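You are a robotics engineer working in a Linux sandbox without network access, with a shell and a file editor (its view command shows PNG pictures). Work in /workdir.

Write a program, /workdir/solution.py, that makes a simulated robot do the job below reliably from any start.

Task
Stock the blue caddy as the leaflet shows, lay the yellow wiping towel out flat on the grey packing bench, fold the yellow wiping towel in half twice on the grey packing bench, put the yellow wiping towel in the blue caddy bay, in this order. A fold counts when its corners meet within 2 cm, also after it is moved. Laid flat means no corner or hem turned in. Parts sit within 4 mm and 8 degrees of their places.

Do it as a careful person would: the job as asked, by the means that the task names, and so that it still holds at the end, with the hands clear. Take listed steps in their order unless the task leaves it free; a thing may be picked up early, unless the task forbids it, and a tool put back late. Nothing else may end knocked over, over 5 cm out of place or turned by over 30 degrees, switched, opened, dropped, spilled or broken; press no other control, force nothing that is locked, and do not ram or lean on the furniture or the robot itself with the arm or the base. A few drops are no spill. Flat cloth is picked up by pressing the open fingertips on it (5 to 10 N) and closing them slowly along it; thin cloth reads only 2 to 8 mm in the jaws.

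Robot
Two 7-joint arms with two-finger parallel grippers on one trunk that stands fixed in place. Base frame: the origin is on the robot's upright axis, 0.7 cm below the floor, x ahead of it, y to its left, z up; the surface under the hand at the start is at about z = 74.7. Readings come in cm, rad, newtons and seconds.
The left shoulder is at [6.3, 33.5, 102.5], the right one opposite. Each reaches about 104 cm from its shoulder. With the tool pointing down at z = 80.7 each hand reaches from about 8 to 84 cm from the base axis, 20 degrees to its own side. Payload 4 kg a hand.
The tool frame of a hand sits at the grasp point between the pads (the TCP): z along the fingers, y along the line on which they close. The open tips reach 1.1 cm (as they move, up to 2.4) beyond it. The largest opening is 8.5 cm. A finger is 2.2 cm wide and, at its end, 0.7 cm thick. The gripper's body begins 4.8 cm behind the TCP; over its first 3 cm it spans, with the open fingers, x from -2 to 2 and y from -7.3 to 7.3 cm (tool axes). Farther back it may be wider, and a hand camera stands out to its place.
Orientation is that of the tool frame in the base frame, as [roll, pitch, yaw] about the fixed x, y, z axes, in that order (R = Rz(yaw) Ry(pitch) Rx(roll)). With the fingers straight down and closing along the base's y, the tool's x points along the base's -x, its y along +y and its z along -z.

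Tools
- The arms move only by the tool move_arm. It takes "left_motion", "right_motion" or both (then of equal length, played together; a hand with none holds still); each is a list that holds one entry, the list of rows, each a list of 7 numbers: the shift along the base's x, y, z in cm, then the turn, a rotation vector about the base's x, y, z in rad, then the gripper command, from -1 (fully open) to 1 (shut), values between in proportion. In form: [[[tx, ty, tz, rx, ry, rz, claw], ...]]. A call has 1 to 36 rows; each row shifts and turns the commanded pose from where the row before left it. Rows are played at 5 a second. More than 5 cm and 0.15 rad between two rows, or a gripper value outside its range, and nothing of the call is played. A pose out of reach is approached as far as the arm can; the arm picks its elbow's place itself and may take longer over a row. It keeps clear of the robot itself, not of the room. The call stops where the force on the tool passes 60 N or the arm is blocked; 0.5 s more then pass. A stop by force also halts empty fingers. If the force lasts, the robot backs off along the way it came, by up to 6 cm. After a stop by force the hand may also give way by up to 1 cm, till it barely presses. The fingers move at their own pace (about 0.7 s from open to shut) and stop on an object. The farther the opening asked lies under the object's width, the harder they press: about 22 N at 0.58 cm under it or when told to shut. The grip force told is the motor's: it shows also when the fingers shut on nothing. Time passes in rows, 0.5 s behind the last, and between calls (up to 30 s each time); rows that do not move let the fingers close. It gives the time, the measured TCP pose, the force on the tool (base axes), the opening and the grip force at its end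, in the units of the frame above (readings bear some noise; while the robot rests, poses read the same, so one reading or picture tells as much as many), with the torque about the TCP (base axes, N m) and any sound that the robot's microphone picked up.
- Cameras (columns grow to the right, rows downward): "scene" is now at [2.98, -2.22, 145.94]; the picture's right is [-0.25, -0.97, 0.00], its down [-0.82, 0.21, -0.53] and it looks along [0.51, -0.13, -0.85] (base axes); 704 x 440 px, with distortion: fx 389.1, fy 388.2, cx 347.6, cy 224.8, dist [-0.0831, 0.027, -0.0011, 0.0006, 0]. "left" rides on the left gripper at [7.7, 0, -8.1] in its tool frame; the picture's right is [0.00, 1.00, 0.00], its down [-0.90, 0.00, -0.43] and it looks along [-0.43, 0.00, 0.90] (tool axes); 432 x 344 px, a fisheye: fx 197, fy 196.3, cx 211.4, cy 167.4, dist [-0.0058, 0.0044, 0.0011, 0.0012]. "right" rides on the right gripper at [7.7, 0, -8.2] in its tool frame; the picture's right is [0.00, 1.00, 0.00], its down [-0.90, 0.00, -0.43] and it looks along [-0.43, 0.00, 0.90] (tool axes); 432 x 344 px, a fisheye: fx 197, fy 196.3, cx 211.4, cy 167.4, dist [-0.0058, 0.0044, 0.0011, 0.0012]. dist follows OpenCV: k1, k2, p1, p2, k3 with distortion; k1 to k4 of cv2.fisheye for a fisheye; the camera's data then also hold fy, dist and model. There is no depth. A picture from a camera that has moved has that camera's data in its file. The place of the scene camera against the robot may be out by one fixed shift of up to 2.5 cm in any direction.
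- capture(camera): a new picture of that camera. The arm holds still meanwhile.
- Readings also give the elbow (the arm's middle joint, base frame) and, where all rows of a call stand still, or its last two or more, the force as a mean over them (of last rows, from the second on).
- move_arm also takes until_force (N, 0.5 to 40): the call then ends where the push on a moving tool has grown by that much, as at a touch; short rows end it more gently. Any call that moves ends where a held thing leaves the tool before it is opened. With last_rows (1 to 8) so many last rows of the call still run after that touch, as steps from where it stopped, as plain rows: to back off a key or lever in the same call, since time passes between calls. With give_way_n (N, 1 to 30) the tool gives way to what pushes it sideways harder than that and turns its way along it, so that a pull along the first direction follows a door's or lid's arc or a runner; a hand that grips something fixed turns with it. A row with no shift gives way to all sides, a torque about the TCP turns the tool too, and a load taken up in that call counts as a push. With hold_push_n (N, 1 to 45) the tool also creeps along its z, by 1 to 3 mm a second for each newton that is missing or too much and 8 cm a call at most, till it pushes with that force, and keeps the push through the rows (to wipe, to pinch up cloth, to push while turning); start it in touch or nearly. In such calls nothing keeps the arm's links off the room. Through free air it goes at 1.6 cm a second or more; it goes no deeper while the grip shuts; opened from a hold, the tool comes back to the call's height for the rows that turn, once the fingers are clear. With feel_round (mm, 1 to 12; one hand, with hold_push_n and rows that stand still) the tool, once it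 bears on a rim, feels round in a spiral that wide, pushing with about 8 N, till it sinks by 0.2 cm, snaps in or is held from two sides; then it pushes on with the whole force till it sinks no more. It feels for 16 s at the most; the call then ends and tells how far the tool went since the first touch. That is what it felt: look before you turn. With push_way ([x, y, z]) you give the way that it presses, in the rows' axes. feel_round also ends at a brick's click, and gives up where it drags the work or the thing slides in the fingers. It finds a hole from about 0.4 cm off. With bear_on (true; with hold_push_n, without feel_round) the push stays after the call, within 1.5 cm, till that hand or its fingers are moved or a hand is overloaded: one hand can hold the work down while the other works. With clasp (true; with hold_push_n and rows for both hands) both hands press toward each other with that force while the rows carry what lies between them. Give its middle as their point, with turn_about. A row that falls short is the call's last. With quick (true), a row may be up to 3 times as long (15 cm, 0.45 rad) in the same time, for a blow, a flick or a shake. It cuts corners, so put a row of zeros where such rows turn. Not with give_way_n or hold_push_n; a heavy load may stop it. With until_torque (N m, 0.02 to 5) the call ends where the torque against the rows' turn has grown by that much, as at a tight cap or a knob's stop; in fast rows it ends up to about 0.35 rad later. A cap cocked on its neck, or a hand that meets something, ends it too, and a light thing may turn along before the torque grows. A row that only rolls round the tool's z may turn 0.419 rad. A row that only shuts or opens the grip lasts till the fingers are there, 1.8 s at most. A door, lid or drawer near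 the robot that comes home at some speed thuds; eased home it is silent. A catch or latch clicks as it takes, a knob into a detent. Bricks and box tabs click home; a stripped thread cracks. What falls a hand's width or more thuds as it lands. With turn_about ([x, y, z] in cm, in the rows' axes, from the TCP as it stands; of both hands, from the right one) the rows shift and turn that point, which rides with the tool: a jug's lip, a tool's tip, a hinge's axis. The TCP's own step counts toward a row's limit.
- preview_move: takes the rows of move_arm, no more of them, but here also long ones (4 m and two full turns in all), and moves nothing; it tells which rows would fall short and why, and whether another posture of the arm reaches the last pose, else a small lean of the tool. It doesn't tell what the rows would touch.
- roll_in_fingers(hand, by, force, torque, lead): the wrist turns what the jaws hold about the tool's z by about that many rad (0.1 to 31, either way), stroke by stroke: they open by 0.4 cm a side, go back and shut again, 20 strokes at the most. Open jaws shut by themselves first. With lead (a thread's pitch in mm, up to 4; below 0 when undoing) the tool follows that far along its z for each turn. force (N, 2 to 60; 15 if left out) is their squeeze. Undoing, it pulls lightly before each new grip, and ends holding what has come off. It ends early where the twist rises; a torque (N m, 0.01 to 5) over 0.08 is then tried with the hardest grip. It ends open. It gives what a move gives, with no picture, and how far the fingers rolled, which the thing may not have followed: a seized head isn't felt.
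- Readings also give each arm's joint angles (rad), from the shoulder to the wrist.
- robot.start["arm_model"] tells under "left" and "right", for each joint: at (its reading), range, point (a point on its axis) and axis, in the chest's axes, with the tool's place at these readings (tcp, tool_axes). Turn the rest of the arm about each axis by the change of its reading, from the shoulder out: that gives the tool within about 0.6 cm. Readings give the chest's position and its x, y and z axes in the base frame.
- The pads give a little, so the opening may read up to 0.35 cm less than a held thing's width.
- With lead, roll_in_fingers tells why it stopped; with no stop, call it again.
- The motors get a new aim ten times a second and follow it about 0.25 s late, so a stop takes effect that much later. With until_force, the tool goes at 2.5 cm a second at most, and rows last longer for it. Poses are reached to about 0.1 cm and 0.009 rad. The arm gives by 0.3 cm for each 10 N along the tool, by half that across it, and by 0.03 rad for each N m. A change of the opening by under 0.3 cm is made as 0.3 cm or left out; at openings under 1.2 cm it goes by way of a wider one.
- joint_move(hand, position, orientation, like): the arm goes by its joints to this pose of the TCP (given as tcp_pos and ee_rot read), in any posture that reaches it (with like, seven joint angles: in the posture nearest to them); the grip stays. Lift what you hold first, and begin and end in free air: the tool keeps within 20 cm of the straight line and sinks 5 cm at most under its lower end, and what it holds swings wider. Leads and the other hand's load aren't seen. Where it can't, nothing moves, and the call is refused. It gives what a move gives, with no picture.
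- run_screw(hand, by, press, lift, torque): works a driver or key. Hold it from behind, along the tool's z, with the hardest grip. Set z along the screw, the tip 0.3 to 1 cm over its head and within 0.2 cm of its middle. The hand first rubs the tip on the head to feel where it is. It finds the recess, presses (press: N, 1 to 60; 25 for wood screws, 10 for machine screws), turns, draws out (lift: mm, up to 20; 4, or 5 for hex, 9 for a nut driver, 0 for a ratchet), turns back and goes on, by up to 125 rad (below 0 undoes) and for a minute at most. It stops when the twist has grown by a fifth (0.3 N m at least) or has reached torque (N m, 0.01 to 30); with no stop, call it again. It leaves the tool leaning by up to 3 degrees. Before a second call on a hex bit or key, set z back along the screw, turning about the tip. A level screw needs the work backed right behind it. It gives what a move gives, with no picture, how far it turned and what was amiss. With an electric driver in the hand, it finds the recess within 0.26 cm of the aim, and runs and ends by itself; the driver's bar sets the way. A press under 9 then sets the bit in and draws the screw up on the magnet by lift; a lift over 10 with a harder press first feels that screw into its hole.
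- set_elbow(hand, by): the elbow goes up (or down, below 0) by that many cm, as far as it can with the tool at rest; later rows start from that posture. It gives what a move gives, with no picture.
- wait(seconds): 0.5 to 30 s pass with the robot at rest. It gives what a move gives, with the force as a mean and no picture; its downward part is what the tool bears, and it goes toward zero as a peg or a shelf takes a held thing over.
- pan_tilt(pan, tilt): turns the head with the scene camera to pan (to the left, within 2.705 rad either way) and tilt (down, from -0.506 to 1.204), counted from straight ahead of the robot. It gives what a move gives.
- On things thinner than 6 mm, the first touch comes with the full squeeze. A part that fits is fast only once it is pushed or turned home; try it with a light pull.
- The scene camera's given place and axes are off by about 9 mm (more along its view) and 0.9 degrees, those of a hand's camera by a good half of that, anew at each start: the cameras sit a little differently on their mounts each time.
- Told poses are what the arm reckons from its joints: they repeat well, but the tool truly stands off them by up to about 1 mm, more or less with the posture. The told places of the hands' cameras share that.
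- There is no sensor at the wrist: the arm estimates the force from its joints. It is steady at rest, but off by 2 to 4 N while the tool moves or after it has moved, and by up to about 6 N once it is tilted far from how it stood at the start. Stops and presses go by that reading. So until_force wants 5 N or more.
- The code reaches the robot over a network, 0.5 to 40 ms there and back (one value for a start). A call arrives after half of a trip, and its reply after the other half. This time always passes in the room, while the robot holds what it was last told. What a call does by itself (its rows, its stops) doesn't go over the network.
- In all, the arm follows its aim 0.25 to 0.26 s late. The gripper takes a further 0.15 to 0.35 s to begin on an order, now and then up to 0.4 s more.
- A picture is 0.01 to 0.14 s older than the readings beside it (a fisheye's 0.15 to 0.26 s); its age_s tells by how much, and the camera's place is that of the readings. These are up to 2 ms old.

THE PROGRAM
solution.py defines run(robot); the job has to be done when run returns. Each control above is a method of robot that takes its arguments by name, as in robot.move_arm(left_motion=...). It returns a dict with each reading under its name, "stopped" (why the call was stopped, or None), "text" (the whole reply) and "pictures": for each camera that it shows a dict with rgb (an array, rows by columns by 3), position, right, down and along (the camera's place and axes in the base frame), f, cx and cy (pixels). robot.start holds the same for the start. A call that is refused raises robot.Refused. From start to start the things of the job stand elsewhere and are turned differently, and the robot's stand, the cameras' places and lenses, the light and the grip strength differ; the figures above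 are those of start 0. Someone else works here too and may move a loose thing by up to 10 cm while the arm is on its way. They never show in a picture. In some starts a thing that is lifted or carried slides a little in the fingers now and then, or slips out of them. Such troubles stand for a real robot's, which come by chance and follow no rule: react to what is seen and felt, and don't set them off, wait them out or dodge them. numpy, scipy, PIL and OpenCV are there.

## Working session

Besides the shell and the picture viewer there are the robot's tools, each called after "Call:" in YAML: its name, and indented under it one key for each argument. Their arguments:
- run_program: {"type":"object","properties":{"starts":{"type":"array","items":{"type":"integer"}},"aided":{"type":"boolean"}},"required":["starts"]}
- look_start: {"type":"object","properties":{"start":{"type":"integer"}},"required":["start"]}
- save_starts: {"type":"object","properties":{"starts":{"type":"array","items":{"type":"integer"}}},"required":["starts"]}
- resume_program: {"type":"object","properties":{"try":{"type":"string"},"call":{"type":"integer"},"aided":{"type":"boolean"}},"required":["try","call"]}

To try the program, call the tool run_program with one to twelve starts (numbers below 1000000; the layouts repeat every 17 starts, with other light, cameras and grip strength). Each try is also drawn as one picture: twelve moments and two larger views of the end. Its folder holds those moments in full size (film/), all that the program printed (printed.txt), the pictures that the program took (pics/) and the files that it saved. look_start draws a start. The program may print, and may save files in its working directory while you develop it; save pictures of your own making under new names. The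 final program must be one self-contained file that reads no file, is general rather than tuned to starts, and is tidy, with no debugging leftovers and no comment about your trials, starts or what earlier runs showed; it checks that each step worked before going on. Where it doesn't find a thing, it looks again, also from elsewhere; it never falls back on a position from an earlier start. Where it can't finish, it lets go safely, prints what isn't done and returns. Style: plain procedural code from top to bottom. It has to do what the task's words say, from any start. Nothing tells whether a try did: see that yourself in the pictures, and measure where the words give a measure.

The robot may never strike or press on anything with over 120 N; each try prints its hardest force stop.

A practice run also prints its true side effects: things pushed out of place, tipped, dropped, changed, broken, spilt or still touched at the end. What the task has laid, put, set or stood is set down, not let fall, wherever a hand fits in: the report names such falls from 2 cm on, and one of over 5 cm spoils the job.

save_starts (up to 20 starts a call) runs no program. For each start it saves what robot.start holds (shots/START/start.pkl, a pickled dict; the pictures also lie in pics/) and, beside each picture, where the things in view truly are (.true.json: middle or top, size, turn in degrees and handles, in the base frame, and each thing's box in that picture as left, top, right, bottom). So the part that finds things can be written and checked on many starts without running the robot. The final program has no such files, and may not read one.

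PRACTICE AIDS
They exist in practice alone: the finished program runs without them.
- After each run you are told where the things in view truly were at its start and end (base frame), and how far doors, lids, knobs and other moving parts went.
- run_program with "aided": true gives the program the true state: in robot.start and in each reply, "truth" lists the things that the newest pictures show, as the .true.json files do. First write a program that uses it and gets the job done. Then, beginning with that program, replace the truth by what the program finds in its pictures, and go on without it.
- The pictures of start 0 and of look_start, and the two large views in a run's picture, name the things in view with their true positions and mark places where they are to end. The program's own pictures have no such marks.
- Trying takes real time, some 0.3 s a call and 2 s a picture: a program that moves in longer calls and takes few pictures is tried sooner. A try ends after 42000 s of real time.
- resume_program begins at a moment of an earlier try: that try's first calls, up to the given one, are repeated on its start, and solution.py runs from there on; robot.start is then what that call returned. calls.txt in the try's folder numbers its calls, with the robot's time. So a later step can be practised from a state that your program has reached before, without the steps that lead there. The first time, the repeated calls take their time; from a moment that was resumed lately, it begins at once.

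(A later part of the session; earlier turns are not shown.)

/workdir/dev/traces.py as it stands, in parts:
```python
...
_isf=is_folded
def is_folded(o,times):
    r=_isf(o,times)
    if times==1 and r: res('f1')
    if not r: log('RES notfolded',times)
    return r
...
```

```bash
cd /workdir && cat src/p1_head.py src/p2_arm.py
```

```text
"""Stock the call-out caddy, then lay out, fold and stow the yellow towel.

Lengths are in cm, angles in rad unless a name says degrees.  All planning is
done in the bench frame, which is measured anew at every start: its origin is
on the bench top under the caddy's middle, x runs from the bay to the holes,
y to the left and z up.
"""
import contextlib
import itertools
import re

import cv2
import numpy as np
from scipy.ndimage import maximum_filter1d
from scipy.spatial.transform import Rotation

HANDS = ("left", "right")
UP = np.array([0.0, 0.0, 1.0])
WIDEST, EMPTY = 8.5, 1.1
NOMINAL_BENCH_HEIGHT = 74.2

# The caddy in its own axes: half size, heights, and where the insert begins.
CADDY_HALF = (16.5, 11.1)
CADDY_FLOOR, INSERT_TOP, CADDY_RIM, INSERT_FRONT, BAY_MIDDLE = 0.5, 3.13, 3.6, 5.17, -5.6
STAND_HALF, STAND_TOP = (15.5, 7.2), 1.9

# The leaflet's steps in order: each part and its hole (x, y, radius seen from above).
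HOLES = {
    "hydrometer": (13.15, 2.19, 1.08),
    "water bottle": (13.15, 7.55, 2.47),
    "grease tub": (13.15, -7.9, 2.3),
    "soda bottle": (13.15, -2.7, 2.1),
    "minus adapter": (7.56, 2.6, 1.58),
    "plus adapter": (7.56, 7.6, 1.14),
    "fuse tube": (7.56, -7.9, 1.39),
    "brush": (7.56, -2.7, 1.6),
}

# All parts are round: (height, radius, colour of the face that ends there), from the foot up.
PROFILES = {
    "hydrometer": [(0, 0.98, "white"), (4.6, 0.98, "white"), (5.8, 0.97, "green"), (7.0, 0.97, "yellow"),
                   (8.2, 0.98, "red"), (10.1, 1.0, "white"), (10.1, 1.12, "red"), (11.9, 1.81, "red"),
                   (13.75, 1.39, "red"), (14.4, 0, "red")],
    "water bottle": [(0, 2.38, "white"), (10.25, 2.42, "white"), (11.8, 1.16, "white"), (13.42, 1.17, "blue"),
                     (13.42, 0, "blue")],
    "grease tub": [(0, 2.06, "green"), (5.33, 2.21, "green"), (5.33, 0, "green")],
    "soda bottle": [(0, 1.92, "yellow"), (8.1, 1.97, "yellow"), (9.83, 1.13, "yellow"), (11.4, 1.16, "black"),
                    (11.4, 0, "black")],
    "minus adapter": [(0, 1.0, "black"), (2.97, 1.06, "black"), (2.97, 0.88, "black"), (4.75, 0.8, "brass"),
                      (4.75, 0, "brass")],
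    "plus adapter": [(0, 1.0, "red"), (2.97, 1.07, "red"), (2.97, 0.88, "red"), (4.77, 0.81, "brass"),
                     (4.77, 0, "brass")],
    "fuse tube": [(0, 1.16, "orange"), (6.64, 1.31, "orange"), (6.64, 0, "orange")],
    "brush": [(0, 1.44, "steel"), (4.0, 1.48, "steel"), (4.0, 1.38, "steel"), (8.0, 1.32, "steel"),
              (8.6, 1.02, "steel"), (8.6, 0, "steel")],
}

# Colours as the shares of red and green (each with its spread) and a range of
# brightness, where the room's grey has the brightness 1.
COLOURS = {
    "red": (0.59, 0.09, 0.22, 0.04, 0.25, 3.0),
    "orange": (0.56, 0.055, 0.305, 0.022, 0.3, 3.0),
    "brass": (0.495, 0.045, 0.37, 0.02, 0.3, 3.0),
    "yellow": (0.475, 0.05, 0.4, 0.025, 0.4, 3.0),
    "towel": (0.52, 0.085, 0.385, 0.035, 0.12, 3.0),
    "green": (0.27, 0.06, 0.47, 0.06, 0.2, 3.0),
    "blue": (0.19, 0.055, 0.3, 0.04, 0.3, 3.0),
    "wood": (0.42, 0.035, 0.338, 0.02, 0.4, 3.0),
    "black": (0.34, 0.08, 0.333, 0.05, 0.0, 0.4),
    "white": (0.333, 0.035, 0.333, 0.025, 0.7, 3.0),
    "steel": (0.337, 0.07, 0.333, 0.03, 0.35, 3.0),
    "insert": (0.33, 0.03, 0.333, 0.02, 0.3, 0.8),
}

# What has been measured so far; filled in by run().
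S = {}


class Trouble(Exception):
    """A step did not work out."""


class Slip(Trouble):
    """The fingers lost what they held."""


class NoWay(Trouble):
    """No way was found to do a step, so it was not begun."""


# ---------------------------------------------------------------- geometry

def vec(*values):
    return np.array(values, float)


def length(v):
    return np.sqrt(np.sum(np.square(v), -1))


def unit(v):
    v = np.asarray(v)
    return v / (length(v)[..., None] + 1e-9)


def turn(rotation_vector):
    return cv2.Rodrigues(np.asarray(rotation_vector, float))[0]


def turn_of(matrix):
    return Rotation.from_matrix(matrix).as_rotvec()


def shortest_turn(start, end):
    """The turn that takes one unit vector to another."""
    return turn(unit(np.cross(start, end) + [0, 1e-5, 0]) * np.arccos(np.clip(start @ end, -1, 1)))


def angle_between(first, second):
    """The angle of the turn from one orientation to another."""
    return np.arccos(np.clip((np.sum(first * second) - 1) / 2, -1, 1))


def yawed(angle):
    return turn(UP * angle)


def flat_way(degrees):
    return yawed(np.radians(degrees))[:, 0]


def wrapped(angle):
    return (angle + np.pi) % (2 * np.pi) - np.pi


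def heading(v):
    return np.arctan2(v[1], v[0])


def tool_down(yaw_degrees, lean_degrees=0.0):
    """Tool orientation with level jaws.  At yaw 0 the camera is on the -x side;
    a positive lean tips the wrist toward the camera's side."""
    lean = turn([0.0, -np.radians(lean_degrees), 0.0])
    return yawed(np.radians(yaw_degrees)) @ lean @ np.diag([-1.0, 1.0, -1.0])


def circle(count):
    angles = np.arange(count) * 2 * np.pi / count
    return np.c_[np.cos(angles), np.sin(angles)]


def grid(*axes):
    return np.stack(np.meshgrid(*axes, indexing="ij"), -1).astype(float)


def to_base(p):
    return S["origin"] + p @ S["axes"].T


def to_bench(p):
    return (np.asarray(p, float) - S["origin"]) @ S["axes"]


# -------------------------------------------------------------------- arms

FINGER_BLOCKS = 9
ARM_RADIUS, AMPLE_ROOM = 6.5, 3.0
TALLEST, CLEAR_HEIGHT = 15.0, 21.0
SWIVELS = (0.0, 0.4, -0.4, 0.8, -0.8, 1.2, -1.2)
CHEST_FRONT, MAST, MAST_ROOM = 11.0, (-12.0, 0.0), 16.0
WRIST_LENGTH, WRIST_REACH, PAD = 31.0, 71.0, 1.1

# The hand as balls (x, y, z in tool axes, radius), for keeping the arms apart.
HAND_BALLS = np.array([(0, 2.3, -0.5, 1.8), (0, -2.3, -0.5, 1.8), (0, 4, -5, 2.4), (0, -4, -5, 2.4), (0, 4, -8.5, 2.8),
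                       (0, -4, -8.5, 2.8), (0, 0, -8, 3), (0, 0, -13, 4.2), (0, 0, -19, 4.4), (0, 0, -25, 5),
                       (8.4, 0, -10, 2.8), (6, 2.5, -16, 3.3), (6, -2.5, -16, 3.3), (-4.4, 0, -11, 2.3)])


def prism(half_width, outline, middle=0.0):
    """Corners of a block with the given (y, z) outline, in tool axes."""
    return np.array([(middle + s * half_width, y, z) for s in (-1, 1) for y, z in outline])


def oblong(half_width, low, high):
    return [(-half_width, low), (half_width, low), (half_width, high), (-half_width, high)]


def tip_reach(width):
    """How far the fingertips reach beyond the TCP at an opening."""
    return np.sqrt(5.715 ** 2 - (width / 2 - 0.6) ** 2) - 3.3


def hand_blocks(width):
    """The hand as convex blocks; the first FINGER_BLOCKS show in its own camera."""
    w, tip = width / 2, tip_reach(width)
    knuckle = (6.3 + 0.28 * w - 0.025 * w * w, -6.6 - 0.72 * w)
    blocks = []
    for s in (-1, 1):
        for half_width, outline in (
                (1.1, [(w, tip), (w + 0.75, tip), (w + 1.3, tip - 1.2), (w + 1.3, tip - 4.5), (w, tip - 4.5)]),
                (1.4, [(w + 0.3, tip - 4.1), (w + 3.1, tip - 4.7), (w + 3.2, tip - 5.8), (w + 0.3, tip - 5.6)]),
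                (1.5, [(w + 1.9, tip - 5.2), (w + 3.2, tip - 4.9), knuckle, (3.6, -9.0)]),
                (2.0, [(w + 0.1, tip - 4.4), (w + 1.4, tip - 4.6), (2.2, -8.2), (0.5, -7.8)])):
            blocks.append(prism(half_width, [(s * y, z) for y, z in outline]))
    blocks.append(prism(1.9, [(-2.2, -5.2), (2.2, -5.2), (4.2, -8.6), (3.8, -11.0), (-3.8, -11.0), (-4.2, -8.6)]))
    blocks.append(prism(1.7, oblong(1.6, -12.0, -8.2), 8.4))
    blocks.append(prism(1.8, oblong(1.2, -13.2, -10.8), 5.3))
    blocks.append(prism(1.3, oblong(1.8, -12.8, -8.8), -4.4))
    blocks.append(prism(2.5, oblong(4.8, -18.0, -14.2), 6.0))
    for radius, low, high in ((3.9, -16.0, -10.6), (4.2, -26.0, -16.0), (6.0, -36.0, -26.0)):
        blocks.append(np.array([(radius * x, radius * y, z) for z in (low, high) for x, y in circle(10)]))
    return blocks


def hand_cloud(width):
    """Points all over the hand, in tool axes."""
    key = round(2 * width)
    if key not in S["clouds"]:
        blocks = hand_blocks(key / 2)
        t = np.linspace(0, 1, 7)[:, None, None, None]
        points = np.vstack(blocks + [(t * b[:, None] + (1 - t) * b[None]).reshape(-1, 3) for b in blocks])
        cell = np.select([points[:, 2] > -2.5, points[:, 2] > -14], [0.7, 1.3], 2.6)[:, None]
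        kept = np.unique(np.c_[np.floor(points / cell), cell], axis=0, return_index=True)[1]
        S["clouds"][key] = points[kept]
    return S["clouds"][key]


def pose(hand):
    reading = S["reading"]
    R = Rotation.from_euler("xyz", reading[hand + "_ee_rot"]).as_matrix()
    return to_bench(reading[hand + "_tcp_pos"]), S["axes"].T @ R


def opening(hand):
    return S["reading"][hand + "_grip_width"]


def joint_angles(hand):
    return np.array(S["reading"][hand + "_joint angles"], float)


def shoulder(hand):
    return arm_frames(hand, joint_angles(hand))[2][1]


def tip_pose(hand, point, R):
    """The tool pose with the shut fingertips' lowest edge at a point, tipped toward the shoulder if it is too far."""
    root = shoulder(hand)
    about = unit(np.cross(UP, root - point))
    for angle in np.arange(0, 1.5, 0.04):
        tilted = turn(about * angle) @ R
        p = point - tip_reach(0.0) * tilted[:, 2] + PAD * abs(tilted[2, 0]) * UP
        if length(p - WRIST_LENGTH * tilted[:, 2] - root) < WRIST_REACH:
            break
    return p, tilted


def arm_frames(hand, q):
    """The TCP's pose and the joints' places and axes at the joint angles q."""
    model = S["arms"][hand]
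    R, t, joints, axes = S["axes"].T, to_bench(S["reading"]["chest position"]), [], []
    for point, axis, angle in zip(model["point"], model["axis"], q - model["at"]):
        joints.append(R @ point + t)
        axes.append(R @ axis)
        step = turn(axis * angle)
        R, t = R @ step, t + R @ (point - step @ point)
    return R @ model["tcp"] + t, R @ model["tool_axes"].T, np.array(joints), np.array(axes)


def solve_arm(hand, q, p, R, free=(0, 1, 2, 3, 4, 5, 6)):
    """Joint angles near q for a pose, or None."""
    q, free = np.array(q, float), list(free)
    for _ in range(25):
        at, axes_now, joints, axes = arm_frames(hand, q)
        error = np.r_[(p - at) / 40, cv2.Rodrigues(R @ axes_now.T)[0][:, 0]]
        if length(error) < 0.002:
            return q
        slopes = np.vstack([np.cross(axes, at - joints).T / 40, axes.T])[:, free]
        step = slopes.T @ np.linalg.solve(slopes @ slopes.T + 0.002 * np.eye(6), error)
        q[free] += step / max(1, np.abs(step).max() / 0.5)
    return None


def posture(hand, p, R, swivel):
    """Elbow-up joint angles for a pose, with the third joint at swivel, or None."""
    model = S["arms"][hand]
    wrist = to_base(p - WRIST_LENGTH * R[:, 2]) - model["point"][1]
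    q = vec(heading(wrist) * np.sign(model["axis"][0, 2]), 0.5, 0, 1.5, 0, 1.1, 0)
    _, axes_now, _, axes = arm_frames(hand, q)
    q[6] = heading(R[:, 0] @ axes_now) * np.sign(axes[6] @ axes_now[:, 2])
    for angle in (0.0, swivel):
        q[2] = angle
        q = solve_arm(hand, q, p, R, (0, 1, 3, 4, 5, 6))
        if q is None:
            return None
    return wrapped(q)


def wall_room(q, joints):
    """The room of elbow and forearm by the wall; an elbow that is swung toward it tends to go on that way."""
    return S["wall"] - ARM_RADIUS - max(joints[4, 1], joints[3, 1] + 15 * max(-q[2] - 0.2, 0))


def arm_ease(hand, q):
    """The arm's room in cm: from the wall, the bench, the chest and (scaled) from its joints' ends."""
    if q is None:
        return -np.inf
    joints = arm_frames(hand, q)[2]
    low, high = S["arms"][hand]["range"].T
    return min(wall_room(q, joints), joints[3:5, 2].min() - TALLEST - ARM_RADIUS,
               to_base(joints[5])[0] - CHEST_FRONT - ARM_RADIUS, length(to_base(joints[3])[:2] - MAST) - MAST_ROOM,
               25 * np.minimum(q - low, high - q).min() - 1, 15 * (q[3] - 0.4), 20 * (abs(q[5]) - 0.15))


def arm_balls(hand, q):
    """Hand and arm as balls (x, y, z, radius)."""
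    p, R, joints, _ = arm_frames(hand, q)
    return np.r_[np.c_[p + HAND_BALLS[:, :3] @ R.T, HAND_BALLS[:, 3]],
                 np.c_[np.linspace(joints[[1, 3]], joints[[3, 5]], 7).reshape(-1, 3), [ARM_RADIUS] * 14]]


def other_arm(hand):
    other = HANDS[hand == "left"]
    return arm_balls(other, joint_angles(other))


def ball_room(first, second):
    """The least gap between two sets of balls, or between two series of such sets."""
    first, second = np.asarray(first)[..., :, None, :], np.asarray(second)[..., None, :, :]
    return np.min(length(first[..., :3] - second[..., :3]) - first[..., 3] - second[..., 3])


def between(start, end, step=4.0, turn_step=0.13):
    """Evenly spaced poses on the straight way from one pose to another."""
    shift, rotation = end[0] - start[0], turn_of(end[1] @ start[1].T)
    count = int(max(length(shift) / step, length(rotation) / turn_step)) + 1
    return [(start[0] + shift * k / count, turn(rotation * k / count) @ start[1]) for k in range(1, count + 1)]


def path_ease(hand, q, poses, balls=None):
    """The least room that the arm has, also from some balls, on straight ways through the poses, beginning at q."""
    least = arm_ease(hand, q)
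    for start, end in zip(poses, poses[1:]):
        for p, R in between(start, end, 6.0, 0.25):
            if least < 0:
                return least
            q = solve_arm(hand, q, p, R)
            least = min(least, arm_ease(hand, q))
            if balls is not None and q is not None:
                least = min(least, ball_room(arm_balls(hand, q), balls))
    return least


def best_posture(hand, poses):
    """Joint angles at the first pose from which the arm can go through all, and its room."""
    best = None, -np.inf
    for swivel in SWIVELS:
        q = posture(hand, *poses[0][:2], swivel)
        best = max(best, (q, path_ease(hand, q, poses)), key=lambda option: option[1])
        if best[1] > AMPLE_ROOM + 1:
            break
    return best


def command(name, **arguments):
    robot = S["robot"]
    try:
        S["reading"] = getattr(robot, name)(**arguments)
    except robot.Refused as refusal:
        raise NoWay(f"{name} was refused: {refusal}") from None
    return S["reading"]["stopped"]


def raise_elbows():
    """Bring the elbows up, where they are least in the way, while the hands stay put."""
    for hand in HANDS:
        if abs(joint_angles(hand)[2]) > 0.3 and arm_ease(hand, posture(hand, *pose(hand), 0.0)) > 0:
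            with contextlib.suppress(NoWay):
                command("set_elbow", hand=hand, by=25)


def play(steps, tries, **options):
    """Play poses (position, orientation, opening) as rows; returns whether the move ended at a touch."""
    rows = {hand: [] for hand in steps}
    for hand, poses in steps.items():
        for start, (p, R, width) in zip([pose(hand)] + poses, poses):
            change = np.ravel([p - start[0], turn_of(R @ start[1].T)] @ S["axes"].T)
            rows[hand].append(np.r_[change, 1 - 2 * width / WIDEST].round(6).tolist())
    for first in range(0, len(rows[hand]), 36):
        stopped = command("move_arm", **{h + "_motion": [rows[h][first:first + 36]] for h in steps}, **options)
        if stopped and "as much as was asked" in stopped:
            return True
        if stopped and "left the tool" not in stopped:
            raise Trouble(f"a move was stopped: {stopped}")
        if stopped and (S["hold"] is not None or set(steps) & set(S["pinched"])):
            raise Slip("the fingers lost their hold")
        ended = re.search(r"(?:stopped in|out of reach).*?row (\d+)", S["reading"]["text"])
        if ended and not tries:
            raise Trouble("a pose was out of reach")
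        if ended:
            raise_elbows()
            return glide({h: steps[h][first + int(ended[1]) - 1:] for h in steps}, 4.5, tries=tries - 1, **options)
    if S["hold"] is not None and opening("left") < EMPTY:
        raise Slip("the fingers are empty")
    if any(length(pose(hand)[0] - steps[hand][-1][0]) > 1.5 for hand in steps):
        raise Trouble("a hand fell short")
    q = joint_angles("left")
    if q[2] < -0.5 and wall_room(q, arm_frames("left", q)[2]) < AMPLE_ROOM + 1:
        raise_elbows()
    return False


def glide(paths, step=4.0, rest=0, tries=2, **options):
    """Move hands on straight lines through waypoints (position, orientation[, opening]).

    With until_force, returns whether the move ended at a touch.
    """
    at, steps = {hand: pose(hand) for hand in paths}, {hand: [] for hand in paths}
    for waypoints in zip(*paths.values()):
        count = max(len(between(at[hand], goal, step)) for hand, goal in zip(paths, waypoints))
        shares = np.cumsum(np.r_[0.3, 0.7, np.ones(count - 2), 0.7, 0.3] if count > 2 else np.ones(count)) / count
        for hand, goal in zip(paths, waypoints):
            (p, R), at[hand] = at[hand], goal[:2]
            S["jaws"][hand] = width = goal[2] if len(goal) > 2 else S["jaws"][hand]
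            steps[hand] += [(p + k * (goal[0] - p), turn(k * turn_of(goal[1] @ R.T)) @ R, width) for k in shares]
    return play({hand: poses + poses[-1:] * rest for hand, poses in steps.items()}, tries, **options)


def shift_hand(hand, by, step=4.0, **options):
    p, R = pose(hand)
    return glide({hand: [(p + by, R)]}, step, **options)


def set_jaws(hands, *widths):
    glide({hand: [(*pose(hand), width) for width in widths] for hand in hands}, rest=1)


def hand_room(poses, width=WIDEST):
    """The least distance between the hand and its surroundings over some poses."""
    return min(room_distance(p + hand_cloud(width) @ R.T).min() for p, R in poses)


def swing_room(hand, start, end):
    """The least room that hand and arm have on an even move of all joints."""
    way = np.linspace(start, end, int(np.abs(end - start).max() / 0.12) + 3)[1:-1]
    return min(hand_room([arm_frames(hand, q)[:2] for q in way], opening(hand)),
               min(S["wall"] - ARM_RADIUS - arm_frames(hand, q)[2][3, 1] for q in way))


def swing(hand, q, p, R):
    angles = Rotation.from_matrix(S["axes"] @ R).as_euler("xyz")
    stopped = command("joint_move", hand=hand, position=to_base(p).tolist(), orientation=angles.tolist(),
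                      like=q.tolist())
    if stopped:
        raise Trouble(f"a move was stopped: {stopped}")


def travel(hand, poses, twist=np.inf):
    """Take an empty hand through free air to the first pose, in a posture that suits all of them.

    The present posture is kept if it serves and its third joint is within twist of the best one's.
    """
    here, goal = pose(hand), poses[0][:2]
    q, ease = best_posture(hand, poses)
    if ease < 0:
        raise Trouble(f"the {hand} hand cannot reach {np.round(goal[0])}")
    needed = min(hand_room([here, goal], opening(hand)) - 0.3, 1.5)
    if (abs(joint_angles(hand)[2] - q[2]) < twist
            and path_ease(hand, joint_angles(hand), [here] + poses) >= min(ease, AMPLE_ROOM) - 0.5
            and path_ease(hand, joint_angles(hand), [here, goal], other_arm(hand)) > 0
            and hand_room(between(here, goal), opening(hand)) > needed):
        glide({hand: [goal]}, rest=1)
        return
    if swing_room(hand, joint_angles(hand), q) >= min(needed, ease):
        with contextlib.suppress(NoWay):
            swing(hand, q, *goal)
            return
    detour = tip_pose(hand, vec(-4, 0 if hand == "left" else -35, 30), tool_down(150))
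    swing(hand, best_posture(hand, [detour])[0], *detour)
    swing(hand, q, *goal)


def rise(hand, height=CLEAR_HEIGHT):
    if pose(hand)[0][2] < height - 0.5:
        shift_hand(hand, UP * (height - pose(hand)[0][2]))
```

```bash
cd /workdir && cat src/p3_cam.py src/p4_room.py
```

```text
# ----------------------------------------------------------------- cameras

def make_view(camera, picture):
    """A picture with its colours scaled to the grey of the room, and its lens."""
    rgb = picture["rgb"].astype(np.float32) + 4.0
    view = {key: picture[key] for key in ("f", "fy", "cx", "cy")}
    view.update(camera=camera, dist=[float(k) for k in picture["dist"]],
                told_position=np.array(picture["position"], float),
                told_axes=np.array([picture[key] for key in ("right", "down", "along")], float))
    view["clear"] = unobstructed(view, rgb.shape[:2])
    pixels = cv2.blur(rgb, (5, 5))[view["clear"] > 0][::7]
    grey = np.ones(3)
    for limit in (0.25, 0.15):
        scaled = pixels / grey
        plain = pixels[np.ptp(scaled, axis=1) < limit * scaled.max(1)]
        if len(plain) > 50:
            grey = np.median(plain[plain[:, 1] >= np.percentile(plain[:, 1], 40)], 0)
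    view["rgb"] = rgb / grey.astype(np.float32)
    return view


def look(camera):
    return make_view(camera, S["robot"].capture(camera=camera)["pictures"][camera])


def camera_pose(view):
    """Place and axes (rows) in the bench frame, corrected for the camera's mount."""
    mount = S["mount"][view["camera"]]
    position = view["told_position"] + mount[:3] @ view["told_axes"]
    return to_bench(position), turn(mount[3:]) @ view["told_axes"] @ S["axes"]


def project(view, points):
    position, axes = camera_pose(view)
    points = np.asarray(points)
    kind = np.float32 if points.dtype == np.float32 else float
    c = (points - position.astype(kind)) @ axes.T.astype(kind)
    x, y, z = c[..., 0], c[..., 1], c[..., 2]
    k = view["dist"]
    if view["camera"] == "scene":
        z = np.maximum(z, 1.0)
        x, y = x / z, y / z
        r2 = x * x + y * y
        scale = 1 + r2 * (k[0] + r2 * (k[1] + r2 * k[4]))
        x, y = (x * scale + 2 * k[2] * x * y + k[3] * (r2 + 2 * x * x),
                y * scale + 2 * k[3] * x * y + k[2] * (r2 + 2 * y * y))
    else:
        r = np.sqrt(x * x + y * y) + 1e-6
        t = np.arctan2(r, z)
        t2 = t * t
        scale = t * (1 + t2 * (k[0] + t2 * (k[1] + t2 * (k[2] + t2 * k[3])))) / r
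        x, y = x * scale, y * scale
    return np.stack([view["cx"] + view["f"] * x, view["cy"] + view["fy"] * y], -1)


def sample(image, pixels):
    """Bilinear values of an image at an array of pixel positions; 0 outside it."""
    flat = pixels.reshape(-1, 2).astype(np.float32)
    padded = np.zeros((len(flat) // 1024 * 1024 + 1024, 2), np.float32)
    padded[:len(flat)] = np.clip(flat, -9, 9999)
    values = cv2.remap(image, padded.reshape(-1, 1024, 2), None, cv2.INTER_LINEAR)
    values = values.reshape((-1,) + image.shape[2:])[:len(flat)]
    return values.reshape(pixels.shape[:-1] + image.shape[2:])


def unobstructed(view, shape):
    """1 where the picture shows neither the lens's rim nor one of the hands or arms."""
    clear = np.zeros(shape, np.uint8)
    clear[3:-3, 3:-3] = 1
    if view["camera"] != "scene":
        rows, columns = np.indices(shape)
        clear[np.hypot(columns - view["cx"], rows - view["cy"]) > 207] = 0
    position, axes = camera_pose(view)
    for hand in HANDS:
        p, R = pose(hand)
        blocks = hand_blocks(opening(hand))
        for block in blocks[:FINGER_BLOCKS] if hand == view["camera"] else blocks:
            corners = p + block @ R.T
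            if np.min(unit(corners - position) @ axes[2]) > -0.3:
                pixels = project(view, (corners[:, None] + corners[None]).reshape(-1, 3) / 2)
                cv2.fillConvexPoly(clear, cv2.convexHull(np.clip(pixels, -3000, 3000).astype(np.int32)), 0)
        joints = arm_frames(hand, joint_angles(hand))[2]
        for middle in np.linspace(joints[:-1], joints[1:], 8).reshape(-1, 3) if view["camera"] == "scene" else ():
            if unit(middle - position) @ axes[2] > 0.4:
                outline = middle + ARM_RADIUS * circle(12) @ np.linalg.svd([middle - position])[2][1:]
                cv2.fillConvexPoly(clear, np.clip(project(view, outline), -3000, 3000).astype(np.int32), 0)
    return cv2.erode(clear, np.ones((7, 7), np.uint8)).astype(np.float32)


def in_sight(view, pixels):
    return sample(view["clear"], pixels) > 0.9


def project_edges(view, points, tangents):
    """Pixels of points on edges, and the unit normals of the edges in the picture."""
    pixels = project(view, points)
    along = unit(project(view, points + 0.05 * tangents) - pixels)
    return pixels, np.stack([along[..., 1], -along[..., 0]], -1)


def edge_offsets(view, pixels, normals, reach):
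    """How far along each normal the nearest strong edge lies, and its strength."""
    steps = np.arange(-reach - 1.5, reach + 1.6, 0.5)
    line = pixels[:, None] + steps[:, None] * normals[:, None]
    side = normals[:, None, ::-1] * [1, -1]
    profile = np.sqrt(sum(sample(view["rgb"], line + k * side) for k in (-1, 0, 1)) / 3)
    slope = length(profile[:, 4:] - profile[:, :-4])
    steps = steps[2:-2]
    peak = (slope[:, 1:-1] >= slope[:, :-2]) & (slope[:, 1:-1] > slope[:, 2:])
    merit = peak * np.sqrt(slope[:, 1:-1]) * np.exp(-0.5 * (steps[1:-1] / reach) ** 2)
    rows, best = np.arange(len(pixels)), merit.argmax(1) + 1
    before, at, after = slope[rows, best - 1], slope[rows, best], slope[rows, best + 1]
    shift = np.clip((before - after) / (2 * (before - 2 * at + after) - 1e-9), -0.5, 0.5)
    return steps[best] + 0.5 * shift, at * peak[rows, best - 1]


def fit_edges(views, edges, spread, reaches):
    """Fit parameters, starting from zero, so that a model's edges lie on the pictures'.

    edges(parameters, view) gives pixels, normals and which of them can be seen;
    spread is how far each parameter is expected to be from zero.  Returns the
    parameters, their standard errors and the share of edge points that matched.
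    """
    spread = np.asarray(spread, float)
    x = np.zeros(len(spread))
    for reach in reaches:
        slopes, offsets, strengths = [], [], []
        for view in views:
            pixels, normals, seen = edges(x * spread, view)
            seen = seen & in_sight(view, pixels)
            moved = [edges((x + 0.01 * e) * spread, view)[0] for e in np.eye(len(x))]
            slopes.append(np.sum((np.array(moved) - pixels) * normals, -1).T[seen] / 0.01)
            offset, strength = edge_offsets(view, pixels[seen], normals[seen], reach)
            offsets.append(offset)
            strengths.append(np.clip(strength / 0.08, 0, 1) ** 2)
        slope, offset, strength = np.vstack(slopes), np.hstack(offsets), np.hstack(strengths)
        step = np.zeros(len(x))
        for scale in reach * vec(1.0, 0.6, 0.4, 0.25, 0.2):
            weight = strength / (1 + ((offset - slope @ step) / scale) ** 2) ** 2
            information = slope.T @ (weight[:, None] * slope) + np.eye(len(x))
            step = np.linalg.solve(information, slope.T @ (weight * offset) - x)
        x += step
    matched = np.sum((np.abs(offset - slope @ step) < 0.7) & (strength > 0.1)) / (len(offset) + 5)
    return x * spread, np.sqrt(np.diag(np.linalg.inv(information))) * spread, matched


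def colour_map(view, colour):
    """How well each pixel has a colour, from 0 to 1."""
    if colour not in view:
        red, red_spread, green, green_spread, darkest, brightest = COLOURS[colour]
        rgb = cv2.GaussianBlur(view["rgb"], (0, 0), 0.9)
        share, bright = rgb / rgb.sum(-1, keepdims=True), rgb.max(-1)
        off = ((share[..., 0] - red) / red_spread) ** 2 + ((share[..., 1] - green) / green_spread) ** 2
        off += ((bright - np.clip(bright, darkest, brightest)) / 0.08) ** 2
        view[colour] = 1 / (1 + (off / 2) ** 3)
    return view[colour]


def edge_map(view):
    """Per pixel, the direction of the edge there (as a doubled angle), long where it is distinct."""
    if "edges" not in view:
        smooth = cv2.GaussianBlur(np.sqrt(view["rgb"]), (0, 0), 0.9)
        dy, dx = np.gradient(smooth, axis=(0, 1))
        tensor = np.stack([dx * dx - dy * dy, 2 * dx * dy, dx * dx + dy * dy], -1).sum(2)
        tensor = cv2.GaussianBlur(tensor, (0, 0), 0.9)
        floor = 4 * np.median(tensor[..., 2][view["clear"] > 0]) + 1e-4
        view["edges"] = (tensor[..., :2] / (tensor[..., 2:] + floor)).astype(np.float32)
    return view["edges"]


def edge_strength(view, pixels, normals):
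    """How clearly an edge with the given normal runs through each pixel, from -1 to 1."""
    edge, nx, ny = sample(edge_map(view), pixels), normals[..., 0], normals[..., 1]
    return edge[..., 0] * (nx * nx - ny * ny) + edge[..., 1] * 2 * nx * ny


def colour_at(views, points, colour):
    """How well the views agree that points have a colour, and how many of them see each."""
    total = count = 0
    for view in views:
        pixels = project(view, points.astype(np.float32))
        seen = in_sight(view, pixels)
        total, count = total + seen * sample(colour_map(view, colour), pixels), count + seen
    return (total / np.maximum(count, 1)).astype(np.float32), count


# ---------------------------------------------------------------- the room

LEAFLET_HEIGHT, WALL_GAP = 28.0, 1.0


def own_axes(points, place):
    """Points in the axes of something flat that lies at (x, y, yaw)."""
    return (points - vec(place[0], place[1], 0)) @ yawed(place[2])


def on_caddy(points, place=None):
    place = S["caddy"] if place is None else place
    return np.asarray(points, float) @ yawed(place[2]).T + vec(place[0], place[1], 0)


def seat(name):
    return on_caddy([*HOLES[name][:2], CADDY_FLOOR])


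def beyond(*excesses):
    """Distance from a solid, given by how much points exceed it along perpendicular ways."""
    return np.sqrt(sum(np.maximum(e, 0) ** 2 for e in excesses)) + np.minimum(np.maximum.reduce(excesses), 0)


def part_distance(points, name, foot, axis):
    """Distance of points from a part; the space under an overhang counts as taken, since no hand can sink into it."""
    z, r = part_shape(name)[:2]
    along = (points - foot) @ axis
    out = np.sqrt(np.maximum(np.sum((points - foot) ** 2, -1) - along ** 2, 0))
    wide = np.flatnonzero(r > 0.75 * r.max())
    low, high = max(wide[0] - 1, 0), min(wide[-1] + 1, len(z) - 1)
    belly = beyond(out - r.max(), z[low] * (axis[2] < 0.95) - along, along - (z[high] + z[wide[-1]]) / 2)
    return np.minimum(belly, beyond(out - r[1:-1].min(), -along, along - z[-1]))


def loose_distance(points, without=None):
    """Distance of points from the caddy, the stand and the parts."""
    x, y, z = np.moveaxis(own_axes(points, S["caddy"]), -1, 0)
    outline = beyond(np.abs(x) - CADDY_HALF[0], np.abs(y) - CADDY_HALF[1])
    nearest = np.minimum(beyond(np.abs(outline + 0.25) - 0.25, z - CADDY_RIM),
                         beyond(np.maximum(outline, INSERT_FRONT - x), z - INSERT_TOP))
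    if S["stand"] is not None:
        x, y, z = np.moveaxis(own_axes(points, S["stand"]), -1, 0)
        nearest = np.minimum(nearest, beyond(np.abs(x) - STAND_HALF[0], np.abs(y) - STAND_HALF[1], z - STAND_TOP))
    for name, (foot, axis) in S["parts"].items():
        if name != without:
            nearest = np.minimum(nearest, part_distance(points, name, foot, axis))
    return nearest


def room_distance(points, without=None):
    """Distance of points from everything known but the towel; large ones are cut off."""
    x, y, z = np.moveaxis(points, -1, 0)
    nearest = np.minimum.reduce([beyond(z, S["front"] - x), S["wall"] - y, beyond(S["back"] - x, z - LEAFLET_HEIGHT)]
                                + [length(points - middle) - radius for middle, radius in S["heaps"]])
    low = z < TALLEST + 7
    nearest[low] = np.minimum(nearest[low], loose_distance(points[low], without))
    return nearest


def unhidden(view, points, without=None, first=0.5):
    """Whether nothing known stands between the camera and each point."""
    rays = unit(camera_pose(view)[0] - points)
    return loose_distance(points[:, None] + rays[:, None] * np.arange(first, 20, 0.5)[:, None], without).min(1) > 0.1


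def match_plan(views, middle, half, height, cell, yaws, plan):
    """Where a flat pattern lies within half of middle: (x, y, yaw) and a score up to 1.

    plan(x, y) gives, for each colour, weights over the pattern's own axes.
    """
    steps = np.arange(-half - 22, half + 22.01, cell)
    ground = grid(middle[0] + steps, middle[1] + steps, [height])[:, :, 0]
    patch = np.arange(-22, 22.01, cell)
    patch = grid(patch, patch, [0])[:, :, 0]
    maps = {}
    for colour in plan(patch[..., 0], patch[..., 1]):
        agreed, count = colour_at(views, ground, colour)
        maps[colour] = ((2 * agreed - 1) * (count > 0)).astype(np.float32)
    best = None, -np.inf
    for yaw in yaws:
        local = own_axes(patch, (0, 0, yaw))
        weights = plan(local[..., 0], local[..., 1])
        score = sum(cv2.matchTemplate(maps[c], w.astype(np.float32), cv2.TM_CCORR) for c, w in weights.items())
        score /= sum(np.abs(w).sum() for w in weights.values())
        i, j = np.unravel_index(score.argmax(), score.shape)
        if score[i, j] > best[1]:
            best = vec(middle[0] - half + i * cell, middle[1] - half + j * cell, yaw), score[i, j]
    return best


def caddy_plan(x, y):
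    outline = np.maximum(np.abs(x) - CADDY_HALF[0], np.abs(y) - CADDY_HALF[1])
    insert, around = (outline < -0.5) & (x > INSERT_FRONT), (outline > 0.5) & (outline < 3)
    for hole_x, hole_y, radius in HOLES.values():
        insert &= np.hypot(x - hole_x, y - hole_y) > radius + 0.2
    blue = (outline < 0) & ~insert
    return {"blue": blue * np.where(x > INSERT_FRONT, 3.0, 1.0) - 2.0 * around - 2.0 * insert,
            "insert": 1.0 * insert - 1.0 * (around & (x > INSERT_FRONT))}


def stand_plan(x, y):
    outline = np.maximum(np.abs(x) - STAND_HALF[0], np.abs(y) - STAND_HALF[1])
    return {"wood": 1.0 * (outline < 0) - 1.0 * ((outline > 0) & (outline < 2))}


def caddy_edges(view, place, cache):
    """The caddy's holes and rim in a picture."""
    a = np.arange(20) * np.pi / 10
    t = np.linspace(-0.92, 0.92, 16)
    points = [np.c_[x + r * np.cos(a), y + r * np.sin(a), INSERT_TOP + 0 * a] for x, y, r in HOLES.values()]
    tangents = [np.c_[-np.sin(a), np.cos(a), 0 * a]] * len(HOLES)
    lines = [(0, INSERT_FRONT, INSERT_TOP)] + [(k, s * CADDY_HALF[k], CADDY_RIM) for k in (0, 1) for s in (-1, 1)]
    for k, at, height in lines:
        points.append(np.eye(3)[k] * at + np.outer(t * CADDY_HALF[1 - k], np.eye(3)[1 - k]) + UP * height)
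        tangents.append(np.tile(np.eye(3)[1 - k], (len(t), 1)))
    points = on_caddy(np.vstack(points), place)
    if id(view) not in cache:
        camera = own_axes(camera_pose(view)[0], place)
        far_sides = [True] + [camera[k] / at < 1 for k, at, _ in lines[1:]]
        distinct = np.r_[[True] * (len(a) * len(HOLES)), np.repeat(far_sides, len(t))]
        cache[id(view)] = distinct & unhidden(view, points + 0.15 * UP)
    return (*project_edges(view, points, np.vstack(tangents) @ yawed(place[2]).T), cache[id(view)])


def shift_frame(by):
    """Move the bench frame by (x, y, z, yaw)."""
    S["origin"], S["axes"] = to_base(by[:3]), S["axes"] @ yawed(by[3])


def calibrate(views, frame_spread, mount_spread, reaches):
    """Fit the bench frame and one camera's mount to the caddy as the views show it."""
    camera = views[0]["camera"]
    origin, axes, mount, cache = S["origin"], S["axes"], S["mount"][camera], {}

    def edges(x, view):
        S.update(origin=origin, axes=axes)
        shift_frame(x[:4])
        S["mount"][camera] = mount + x[4:]
        return caddy_edges(view, S["caddy"], cache)

    spread = np.r_[frame_spread * vec(1, 1, 1, 0.04), mount_spread * vec(1, 1, 1.6, 0.02, 0.02, 0.02)]
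    x, _, matched = fit_edges(views, edges, spread, reaches)
    edges(x, views[0])
    return matched


def park(hand):
    """Put an empty hand where it hides nothing and hinders nothing."""
    rise(hand)
    if hand == "left":
        travel(hand, [tip_pose(hand, vec(-6, 10, 27.6), tool_down(150))], twist=1.0)
    else:
        travel(hand, [(to_bench([48, -42, S["origin"][2] + 34]), S["axes"].T @ tool_down(170))], twist=0.7)


def tour(stops):
    """Left-hand pictures from those of the (x, y, z, yaw, lean) that have room and are within reach."""
    views = []
    for x, y, z, yaw, lean in stops:
        R = tool_down(yaw, lean)
        stop = tip_pose("left", vec(x, y, z - PAD * abs(R[2, 0])) + tip_reach(0.0) * R[:, 2], R)
        q, ease = best_posture("left", [stop])
        if ease > 0 and min(hand_room([stop]), ball_room(arm_balls("left", q), other_arm("left"))) > 1.0:
            travel("left", [stop])
            views.append(look("left"))
    return views


def find_caddy():
    """Put the bench frame roughly under the caddy, from the head's camera."""
    pan, tilt = S["reading"]["head pan, tilt"]
    for look_round in (0.0, 0.5, -0.5):
        if look_round:
            command("pan_tilt", pan=pan + look_round, tilt=tilt)
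        place, score = match_plan([look("scene")], (50, 10), 55, 2.0, 0.5, np.radians(np.arange(-39, 40, 3)), caddy_plan)
        if score > 0.3:
            shift_frame(vec(place[0], place[1], 0, place[2]))
            return
    raise Trouble("the blue caddy is not to be seen")


def measure_frame():
    """Look at the caddy from several sides; this fixes the bench frame and the left camera's mount."""
    glide({"left": [tip_pose("left", vec(-3, 0, 25.6), pose("left")[1])]})
    for yaw in (180, 165, 195, 150):
        views = tour([(-1, 0, 26, yaw, 0)])
        place, _ = match_plan(views, (0, 0), 15, 2.5, 0.4, np.radians(np.arange(-180, 180, 1.5)), caddy_plan)
        shift_frame(vec(place[0], place[1], 0, place[2]))
        if calibrate(views, 1.0, 0.3, (6, 4, 3, 2)) > 0.55:
            break
    else:
        raise Trouble("the caddy's holes are not to be seen")
    for stop in ((4, 0, 15, 180, 12), (8, 0, 12, 180, -20), (8, -2, 12, 130, -10), (10, -1, 12, 90, -20),
                 (8, -3, 12, 90, 20), (9, -1, 12, 50, 0)):
        views += tour([stop])
        if calibrate(views, 1.0, 0.3, (6, 4, 3, 2)) < 0.55 or calibrate(views[-1:], 1e-4, 1e-4, (2,)) < 0.5:
            return False
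    return calibrate(views, 0.5, 0.5, (2, 1.5)) > 0.55


def aim_head():
    """Turn the head to the caddy and the bench on its right, and fit its camera's place to the caddy."""
    way = to_base(vec(0, -16, 0)) - look("scene")["told_position"]
    command("pan_tilt", pan=float(heading(way)), tilt=float(min(np.arctan2(-way[2], length(way[:2])), 1.2)))
    command("wait", seconds=0.5)
    view = look("scene")
    place, _ = match_plan([view], S["caddy"], 8, 2.5, 0.3, [S["caddy"][2]], caddy_plan)
    S["mount"]["scene"][:3] += view["told_axes"] @ S["axes"] @ ((S["caddy"] - place) * [1, 1, 0])
    return calibrate([view], 1e-4, 1.0, (5, 4, 3, 2, 1.5)) > 0.4


def bench_line(views, axis, places, span):
    """The first of the lines across an axis of the bench top that shows as an edge."""
    points = grid(places, np.linspace(*span, 40), [0.0])[:, :, 0]
    points = points[..., [axis, 1 - axis, 2]]
    total = count = 0
    for view in views:
        pixels, normals = project_edges(view, points, np.eye(3)[1 - axis])
        seen = in_sight(view, pixels) & unhidden(view, points.reshape(-1, 3)).reshape(pixels.shape[:2])
        total, count = total + (seen * edge_strength(view, pixels, normals)).sum(1), count + seen.sum(1)
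    score = total / (count + 20)
    first = np.argmax(score >= 0.7 * score.max())
    return places[first + score[first:first + 8].argmax()]


def measure_bench(views):
    """Find the stand, the bench's front edge, the wall along its left edge and the leaflet's foot."""
    S["stand"], _ = match_plan(views, (5, 15), 25, STAND_TOP, 0.3, np.radians(np.arange(-30, 31, 2)), stand_plan)
    S["wall"] = bench_line(views, 1, S["stand"][1] + STAND_HALF[1] + np.arange(1, 25, 0.1), (-15, 35)) + WALL_GAP
    S["front"] = bench_line(views, 0, -CADDY_HALF[0] - np.arange(2, 11, 0.1), (-25, 25))
    S["back"] = bench_line(views, 0, CADDY_HALF[0] + np.arange(12, 45, 0.1), (-8, 25)) - 0.8


def refit_caddy(views):
    """Bring the caddy's place up to date; returns whether the views show it there."""
    for reaches in ((3, 2, 1.5), (6, 4, 3, 2, 1.5)):
        place, cache = S["caddy"], {}
        if len(reaches) > 3:
            yaws = place[2] + np.radians(np.arange(-30, 31, 1.5))
            place, _ = match_plan(views, place, 15, 2.5, 0.4, yaws, caddy_plan)
        change, _, matched = fit_edges(views, lambda x, view: caddy_edges(view, place + x, cache),
                                       (0.5, 0.5, 0.02), reaches)
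        if matched > 0.5:
            S["caddy"] = place + change
            for name in S["stocked"]:
                S["parts"][name] = seat(name), UP
            return True
    return False
```

```bash
cd /workdir && cat src/p8c_fold.py src/p9_run.py; sed -i 's/^def is_folded(o,times):/def is_folded(o,times,*a,**k):/; s/r=_isf(o,times)$/r=_isf(o,times,*a,**k)/' dev/traces.py; grep -n "_isf" dev/traces.py; for r in runs/061_*; do echo "== $r"; grep -h "RES" $r/printed.txt | cut -c1-150; done
```

```text
# -------------------------------------------------------- folding the towel

GREATEST_GAP, FOLDED_HEIGHT = 2.0, 1.4

# Strokes that smooth the folded towel: the gap between its corners that calls for each, and where
# it begins, as a share of the way from the crease to the corners.
BENCH_STROKES = (1.85, 0.32), (1.85, 0.13), (2.0, 0.32)
BAY_STROKES = (1.4, 0.13), (1.4, 0.32), (1.8, 0.13), (1.8, 0.32)


def crease_tracks(ends, end, side, tip):
    """Tracks that lift the towel by the left and right end of a crease and lay it down doubled, open to the left.

    On the way it turns to the left (side 1) or right (-1).  Pinching a little askew sets the upper
    half forward by half of what it gains as the inner one in the next fold.
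    """
    start, yaw, end_yaw = np.mean(ends, 0), np.degrees(heading(ends[0] - ends[1])) - 90, 90 * side
    yaw, drop, tracks = end_yaw + (yaw - end_yaw + 180) % 360 - 180, 14.0, {}
    for hand, sign in zip(HANDS, (1, -1)):
        offset = vec(0, sign * (length(ends[0] - ends[1]) / 2 - 1.6), 0)
        lay = laying(end + facing(end_yaw) @ offset, facing(end_yaw), 90, drop, 5, 1.4)
        lift = (yaw, 14, 0), (yaw, 0, drop + 5), ((yaw + end_yaw) / 2, 0, drop + 6)
        tracks[hand] = [(start + facing(turned) @ offset + height * UP, facing(turned + askew))
                        for turned, askew, height in lift]
        tracks[hand] += [(lay[0][0] + 2 * UP, lay[0][1])]
        tracks[hand] += [(point, axes @ turn([0, -side * tip * share, 0]))
                         for (point, axes), share in zip(lay, (0, 0, 0.3, 0.9, 1))]
    return tracks


def fold_first(outline):
    """Fold the flat towel so that it lies lengthwise before the robot."""
    corners, options = four_corners(outline), []
    middles = (corners + np.roll(corners, 1, 0)) / 2
    for k, side, tip in itertools.product(range(4), (1, -1), (0.6, 0.3, 0.0)):
        ends = middles[[k, k - 2]]
        ahead = np.cross(unit(ends[0] - ends[1]), UP)
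        turning = abs(wrapped(side * np.pi / 2 - heading(ahead)))
        if turning < 2.4 and ahead[0] > -0.7:
            tracks = crease_tracks(ends + 0.2 * side * ahead, S["site"] - [0, 7, 0], side, tip)
            options.append((turning - 0.1 * side - tip, tracks))
    tracks = pinch([tracks for _, tracks in sorted(options, key=lambda option: option[0])], AT_MIDDLE)
    carry(tracks, 1, 5, step=1.6, rest=5)
    carry(tracks, 5, step=1.3)
    release(HANDS)


def fold_second(outline):
    """Lay the near end of the doubled towel on its far end, and wipe down the hem that this turns back."""
    near_left, near_right, far_right, far_left = named_corners(outline)
    axes, tracks = yawed(heading(far_left + far_right - near_left - near_right)), {}
    for hand, near, far, inset in (("left", near_left, far_left, -2.3), ("right", near_right, far_right, 2.3)):
        start, end = near + axes @ vec(6.0, inset, 0), far + axes @ vec(-5.7, inset, 0)
        tracks[hand] = [(start + share * (end - start) + height * UP, axes)
                        for share, height in ((0, 0), (0.12, 5), (0.45, 9.5), (0.75, 7), (1, 2.5), (1.35, 2.5))]
    carry(pinch([tracks], AT_END), 1, -1, step=1.3)
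    wipe({hand: track[-2] for hand, track in tracks.items()},
         [(0, 2.5, 2), (-1, 2.7, 4)] + [(-3.5, 3.2, 7)] * 4 + [(4.5, 3.0, 7)])


def stow(outline):
    """Draw the folded towel by its last crease over the caddy's rim; hung up, its layers would shift.

    It follows the hand like a trailer, turning about a place near its other end.
    """
    left, right = named_corners(outline)[:2]
    axes, trailer = yawed(heading(right - left) + np.pi / 2), 12.0
    point = (left + right) / 2 + 3.4 * axes[:, 0]
    pivot, lined_up = point + trailer * axes[:, 0], on_caddy([BAY_MIDDLE, -CADDY_HALF[1] - 21, 0])
    first, last = heading(axes[:, 0]), S["caddy"][2] - np.pi / 2
    towing = heading(pivot - lined_up + 3 * axes[:, 0])
    track = [(point, axes)]
    for about, yaws in ((pivot, (first, towing)), (lined_up, np.linspace(towing, last, 5))):
        track += [(about - trailer * yawed(yaw)[:, 0] + 2.2 * UP, yawed(yaw)) for yaw in yaws]
    over_rim = (-16, 6.5, 0.6), (-11, 7, 0.7), (-5, 6.5, 0.8), (1, 4.5, 1), (7.2, 2.8, 1), (6.8, 2.6, 0)
    options = [{"left": track + [(on_caddy([BAY_MIDDLE, y, z]), yawed(last) @ turn([0, tip * share, 0]))
                                 for y, z, share in over_rim]} for tip in (0.6, 0.3, 0.0)]
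    carry(pinch(options, AT_END), 1, step=1.4)
    release(["left"], 3.4)


def is_folded(outline, times, slack=2.0):
    """Whether an outline is that of the towel folded in half once, lengthwise, or twice."""
    corners = named_corners(outline)
    sides, due = length(corners - np.roll(corners, 1, 0)), TOWEL / vec(times, 2, times, 2)
    return np.abs(sides - due).max() < slack and abs(area(outline) / due[0] / due[1] - 0.98) < 0.055 * slack


def in_bay(outline):
    x, y, _ = own_axes(outline, S["caddy"]).T
    return max(x.max() - INSERT_FRONT, -x.min() - CADDY_HALF[0], np.abs(y).max() - CADDY_HALF[1]) < 0.3


def neaten(outline, degrees, strokes):
    """Stroke rucks out of the folded towel's top layer; returns its outline and the gap between its corners.

    In the bay the lowest layer stays put, so an outline that creeps onward hides that layer's corner.
    """
    gap, lowest = corner_gap(outline, degrees), named_corners(outline, degrees)[3] - 0.6 * flat_way(degrees)
    for limit, share in strokes:
        if gap > limit:
            near, _, right, corner = named_corners(outline, degrees)
            across = unit(right - corner)
            try:
                smooth_out(near + share * (corner - near) + 3.6 * across, corner + 2 * across)
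            except Trouble:
                put_down_towel()
            outline = see_towel(outline.mean(0))
            gap = corner_gap(outline, degrees)
            overhang = (named_corners(outline, degrees)[3] - lowest) @ flat_way(degrees)
            if in_bay(outline) and overhang > 1.6:
                return outline, max(gap, overhang)
    return outline, gap


def attempt(step, outline, fits):
    """Do a step with the towel; after trouble it is tried again while the towel's outline still fits it."""
    for _ in range(4):
        try:
            step(outline)
            break
        except Trouble as trouble:
            print(f"towel: {trouble}; looking again")
            put_down_towel()
            outline = see_towel(outline.mean(0))
            if not fits(outline):
                break
    park("right")


def fold_and_stow(outline, strict):
    """Fold the flat towel and put it in the bay; returns what is amiss, if anything, and where its corners are."""
    attempt(fold_first, outline, is_flat)
    outline = see_towel(S["site"] + 0.6 * UP)
    if not is_folded(outline, 1):
        return "its first fold is not even", outline, 0
    attempt(fold_second, outline, lambda seen: is_folded(seen, 1))
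    outline, gap = see_towel(S["site"] + [TOWEL / 4, 0, FOLDED_HEIGHT]), np.inf
    if is_folded(outline, 2):
        outline, gap = neaten(outline, 0, BENCH_STROKES)
    if gap > (GREATEST_GAP if strict else TOWEL):
        return "its second fold is not even", outline, 0
    attempt(stow, outline, lambda seen: is_folded(seen, 2) and not in_bay(seen))
    outline, gap = see_towel(on_caddy([BAY_MIDDLE, 0, CADDY_FLOOR + FOLDED_HEIGHT])), np.inf
    if in_bay(outline) and is_folded(outline, 2, slack=3.2):
        outline, gap = neaten(outline, -90, BAY_STROKES)
    if gap > GREATEST_GAP or not in_bay(outline):
        return "it does not lie evenly folded in the bay", outline, -90
    return None, outline, -90


def unfold(outline, degrees):
    """Hang the folded towel up by its top corner, far left for someone who looks toward degrees, and lay it down."""
    near, _, right, corner = named_corners(outline, degrees)
    inward = unit(near - corner) + unit(right - corner)
    starts = [by_corner(corner + depth * inward, inward, hem) for depth in (0.8, 1.8) for hem in (-1, 1)]
    turn_over(starts + edge_places(outline, 0), AT_TOP)


def do_towel():
    """Lay the towel out, fold it and stow it, beginning anew if the result is not good."""
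    for tries_left in (3, 2, 1, 0):
        amiss, outline, degrees = fold_and_stow(lay_out(), strict=tries_left > 0)
        if not amiss:
            return
        if not tries_left:
            raise Trouble(f"the towel is not in order: {amiss}")
        print(f"towel: {amiss}; beginning anew")
        attempt(lambda seen: unfold(seen, degrees), outline, lambda seen: is_folded(seen, 2))


# ------------------------------------------------------------------ the job

def begin(robot):
    S.clear()
    S.update(robot=robot, reading=robot.start, origin=vec(0, 0, NOMINAL_BENCH_HEIGHT), axes=np.eye(3),
             mount={camera: np.zeros(6) for camera in HANDS + ("scene",)}, jaws={hand: WIDEST for hand in HANDS},
             caddy=np.zeros(3), stand=None, parts={}, stocked=[], doubted=[], fallen=set(), hold=None, clouds={},
             wall=999.0, front=-999.0, back=999.0, heaps=[], laundry=np.zeros((0, 3)), pinched={},
             arms={hand: {key: np.array(value, float) for key, value in robot.start["arm_model"][hand].items()}
                   for hand in HANDS})


def find_bearings():
    """Fix the bench frame and the cameras' mounts; this is begun anew if the caddy is moved meanwhile."""
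    find_caddy()
    park("right")
    for _ in range(3):
        if measure_frame():
            park("left")
            if aim_head():
                return
        rise("left")
    raise Trouble("the caddy cannot be measured")


def run(robot):
    begin(robot)
    try:
        find_bearings()
        survey()
        for name in HOLES:
            stock_part(name)
        choose_site()
        do_towel()
        print("The caddy is stocked, and the towel lies folded in its bay.")
    except Trouble as trouble:
        undone = [f"stocking the {name}" for name in HOLES if name not in S["stocked"]]
        print(f"Stopped, as {trouble}.  Not done: {', '.join(undone + ['folding and stowing the towel'])}.")
    with contextlib.suppress(Trouble):
        if S["stand"] is not None:
            put_down_towel()
66:_isf=is_folded
68:    r=_isf(o,times,*a,**k)
== runs/061_start128
== runs/061_start129
== runs/061_start130
== runs/061_start131
== runs/061_start132
== runs/061_start133
== runs/061_start134
== runs/061_start135
== runs/061_start136
== runs/061_start137
== runs/061_start138
== runs/061_start139
```

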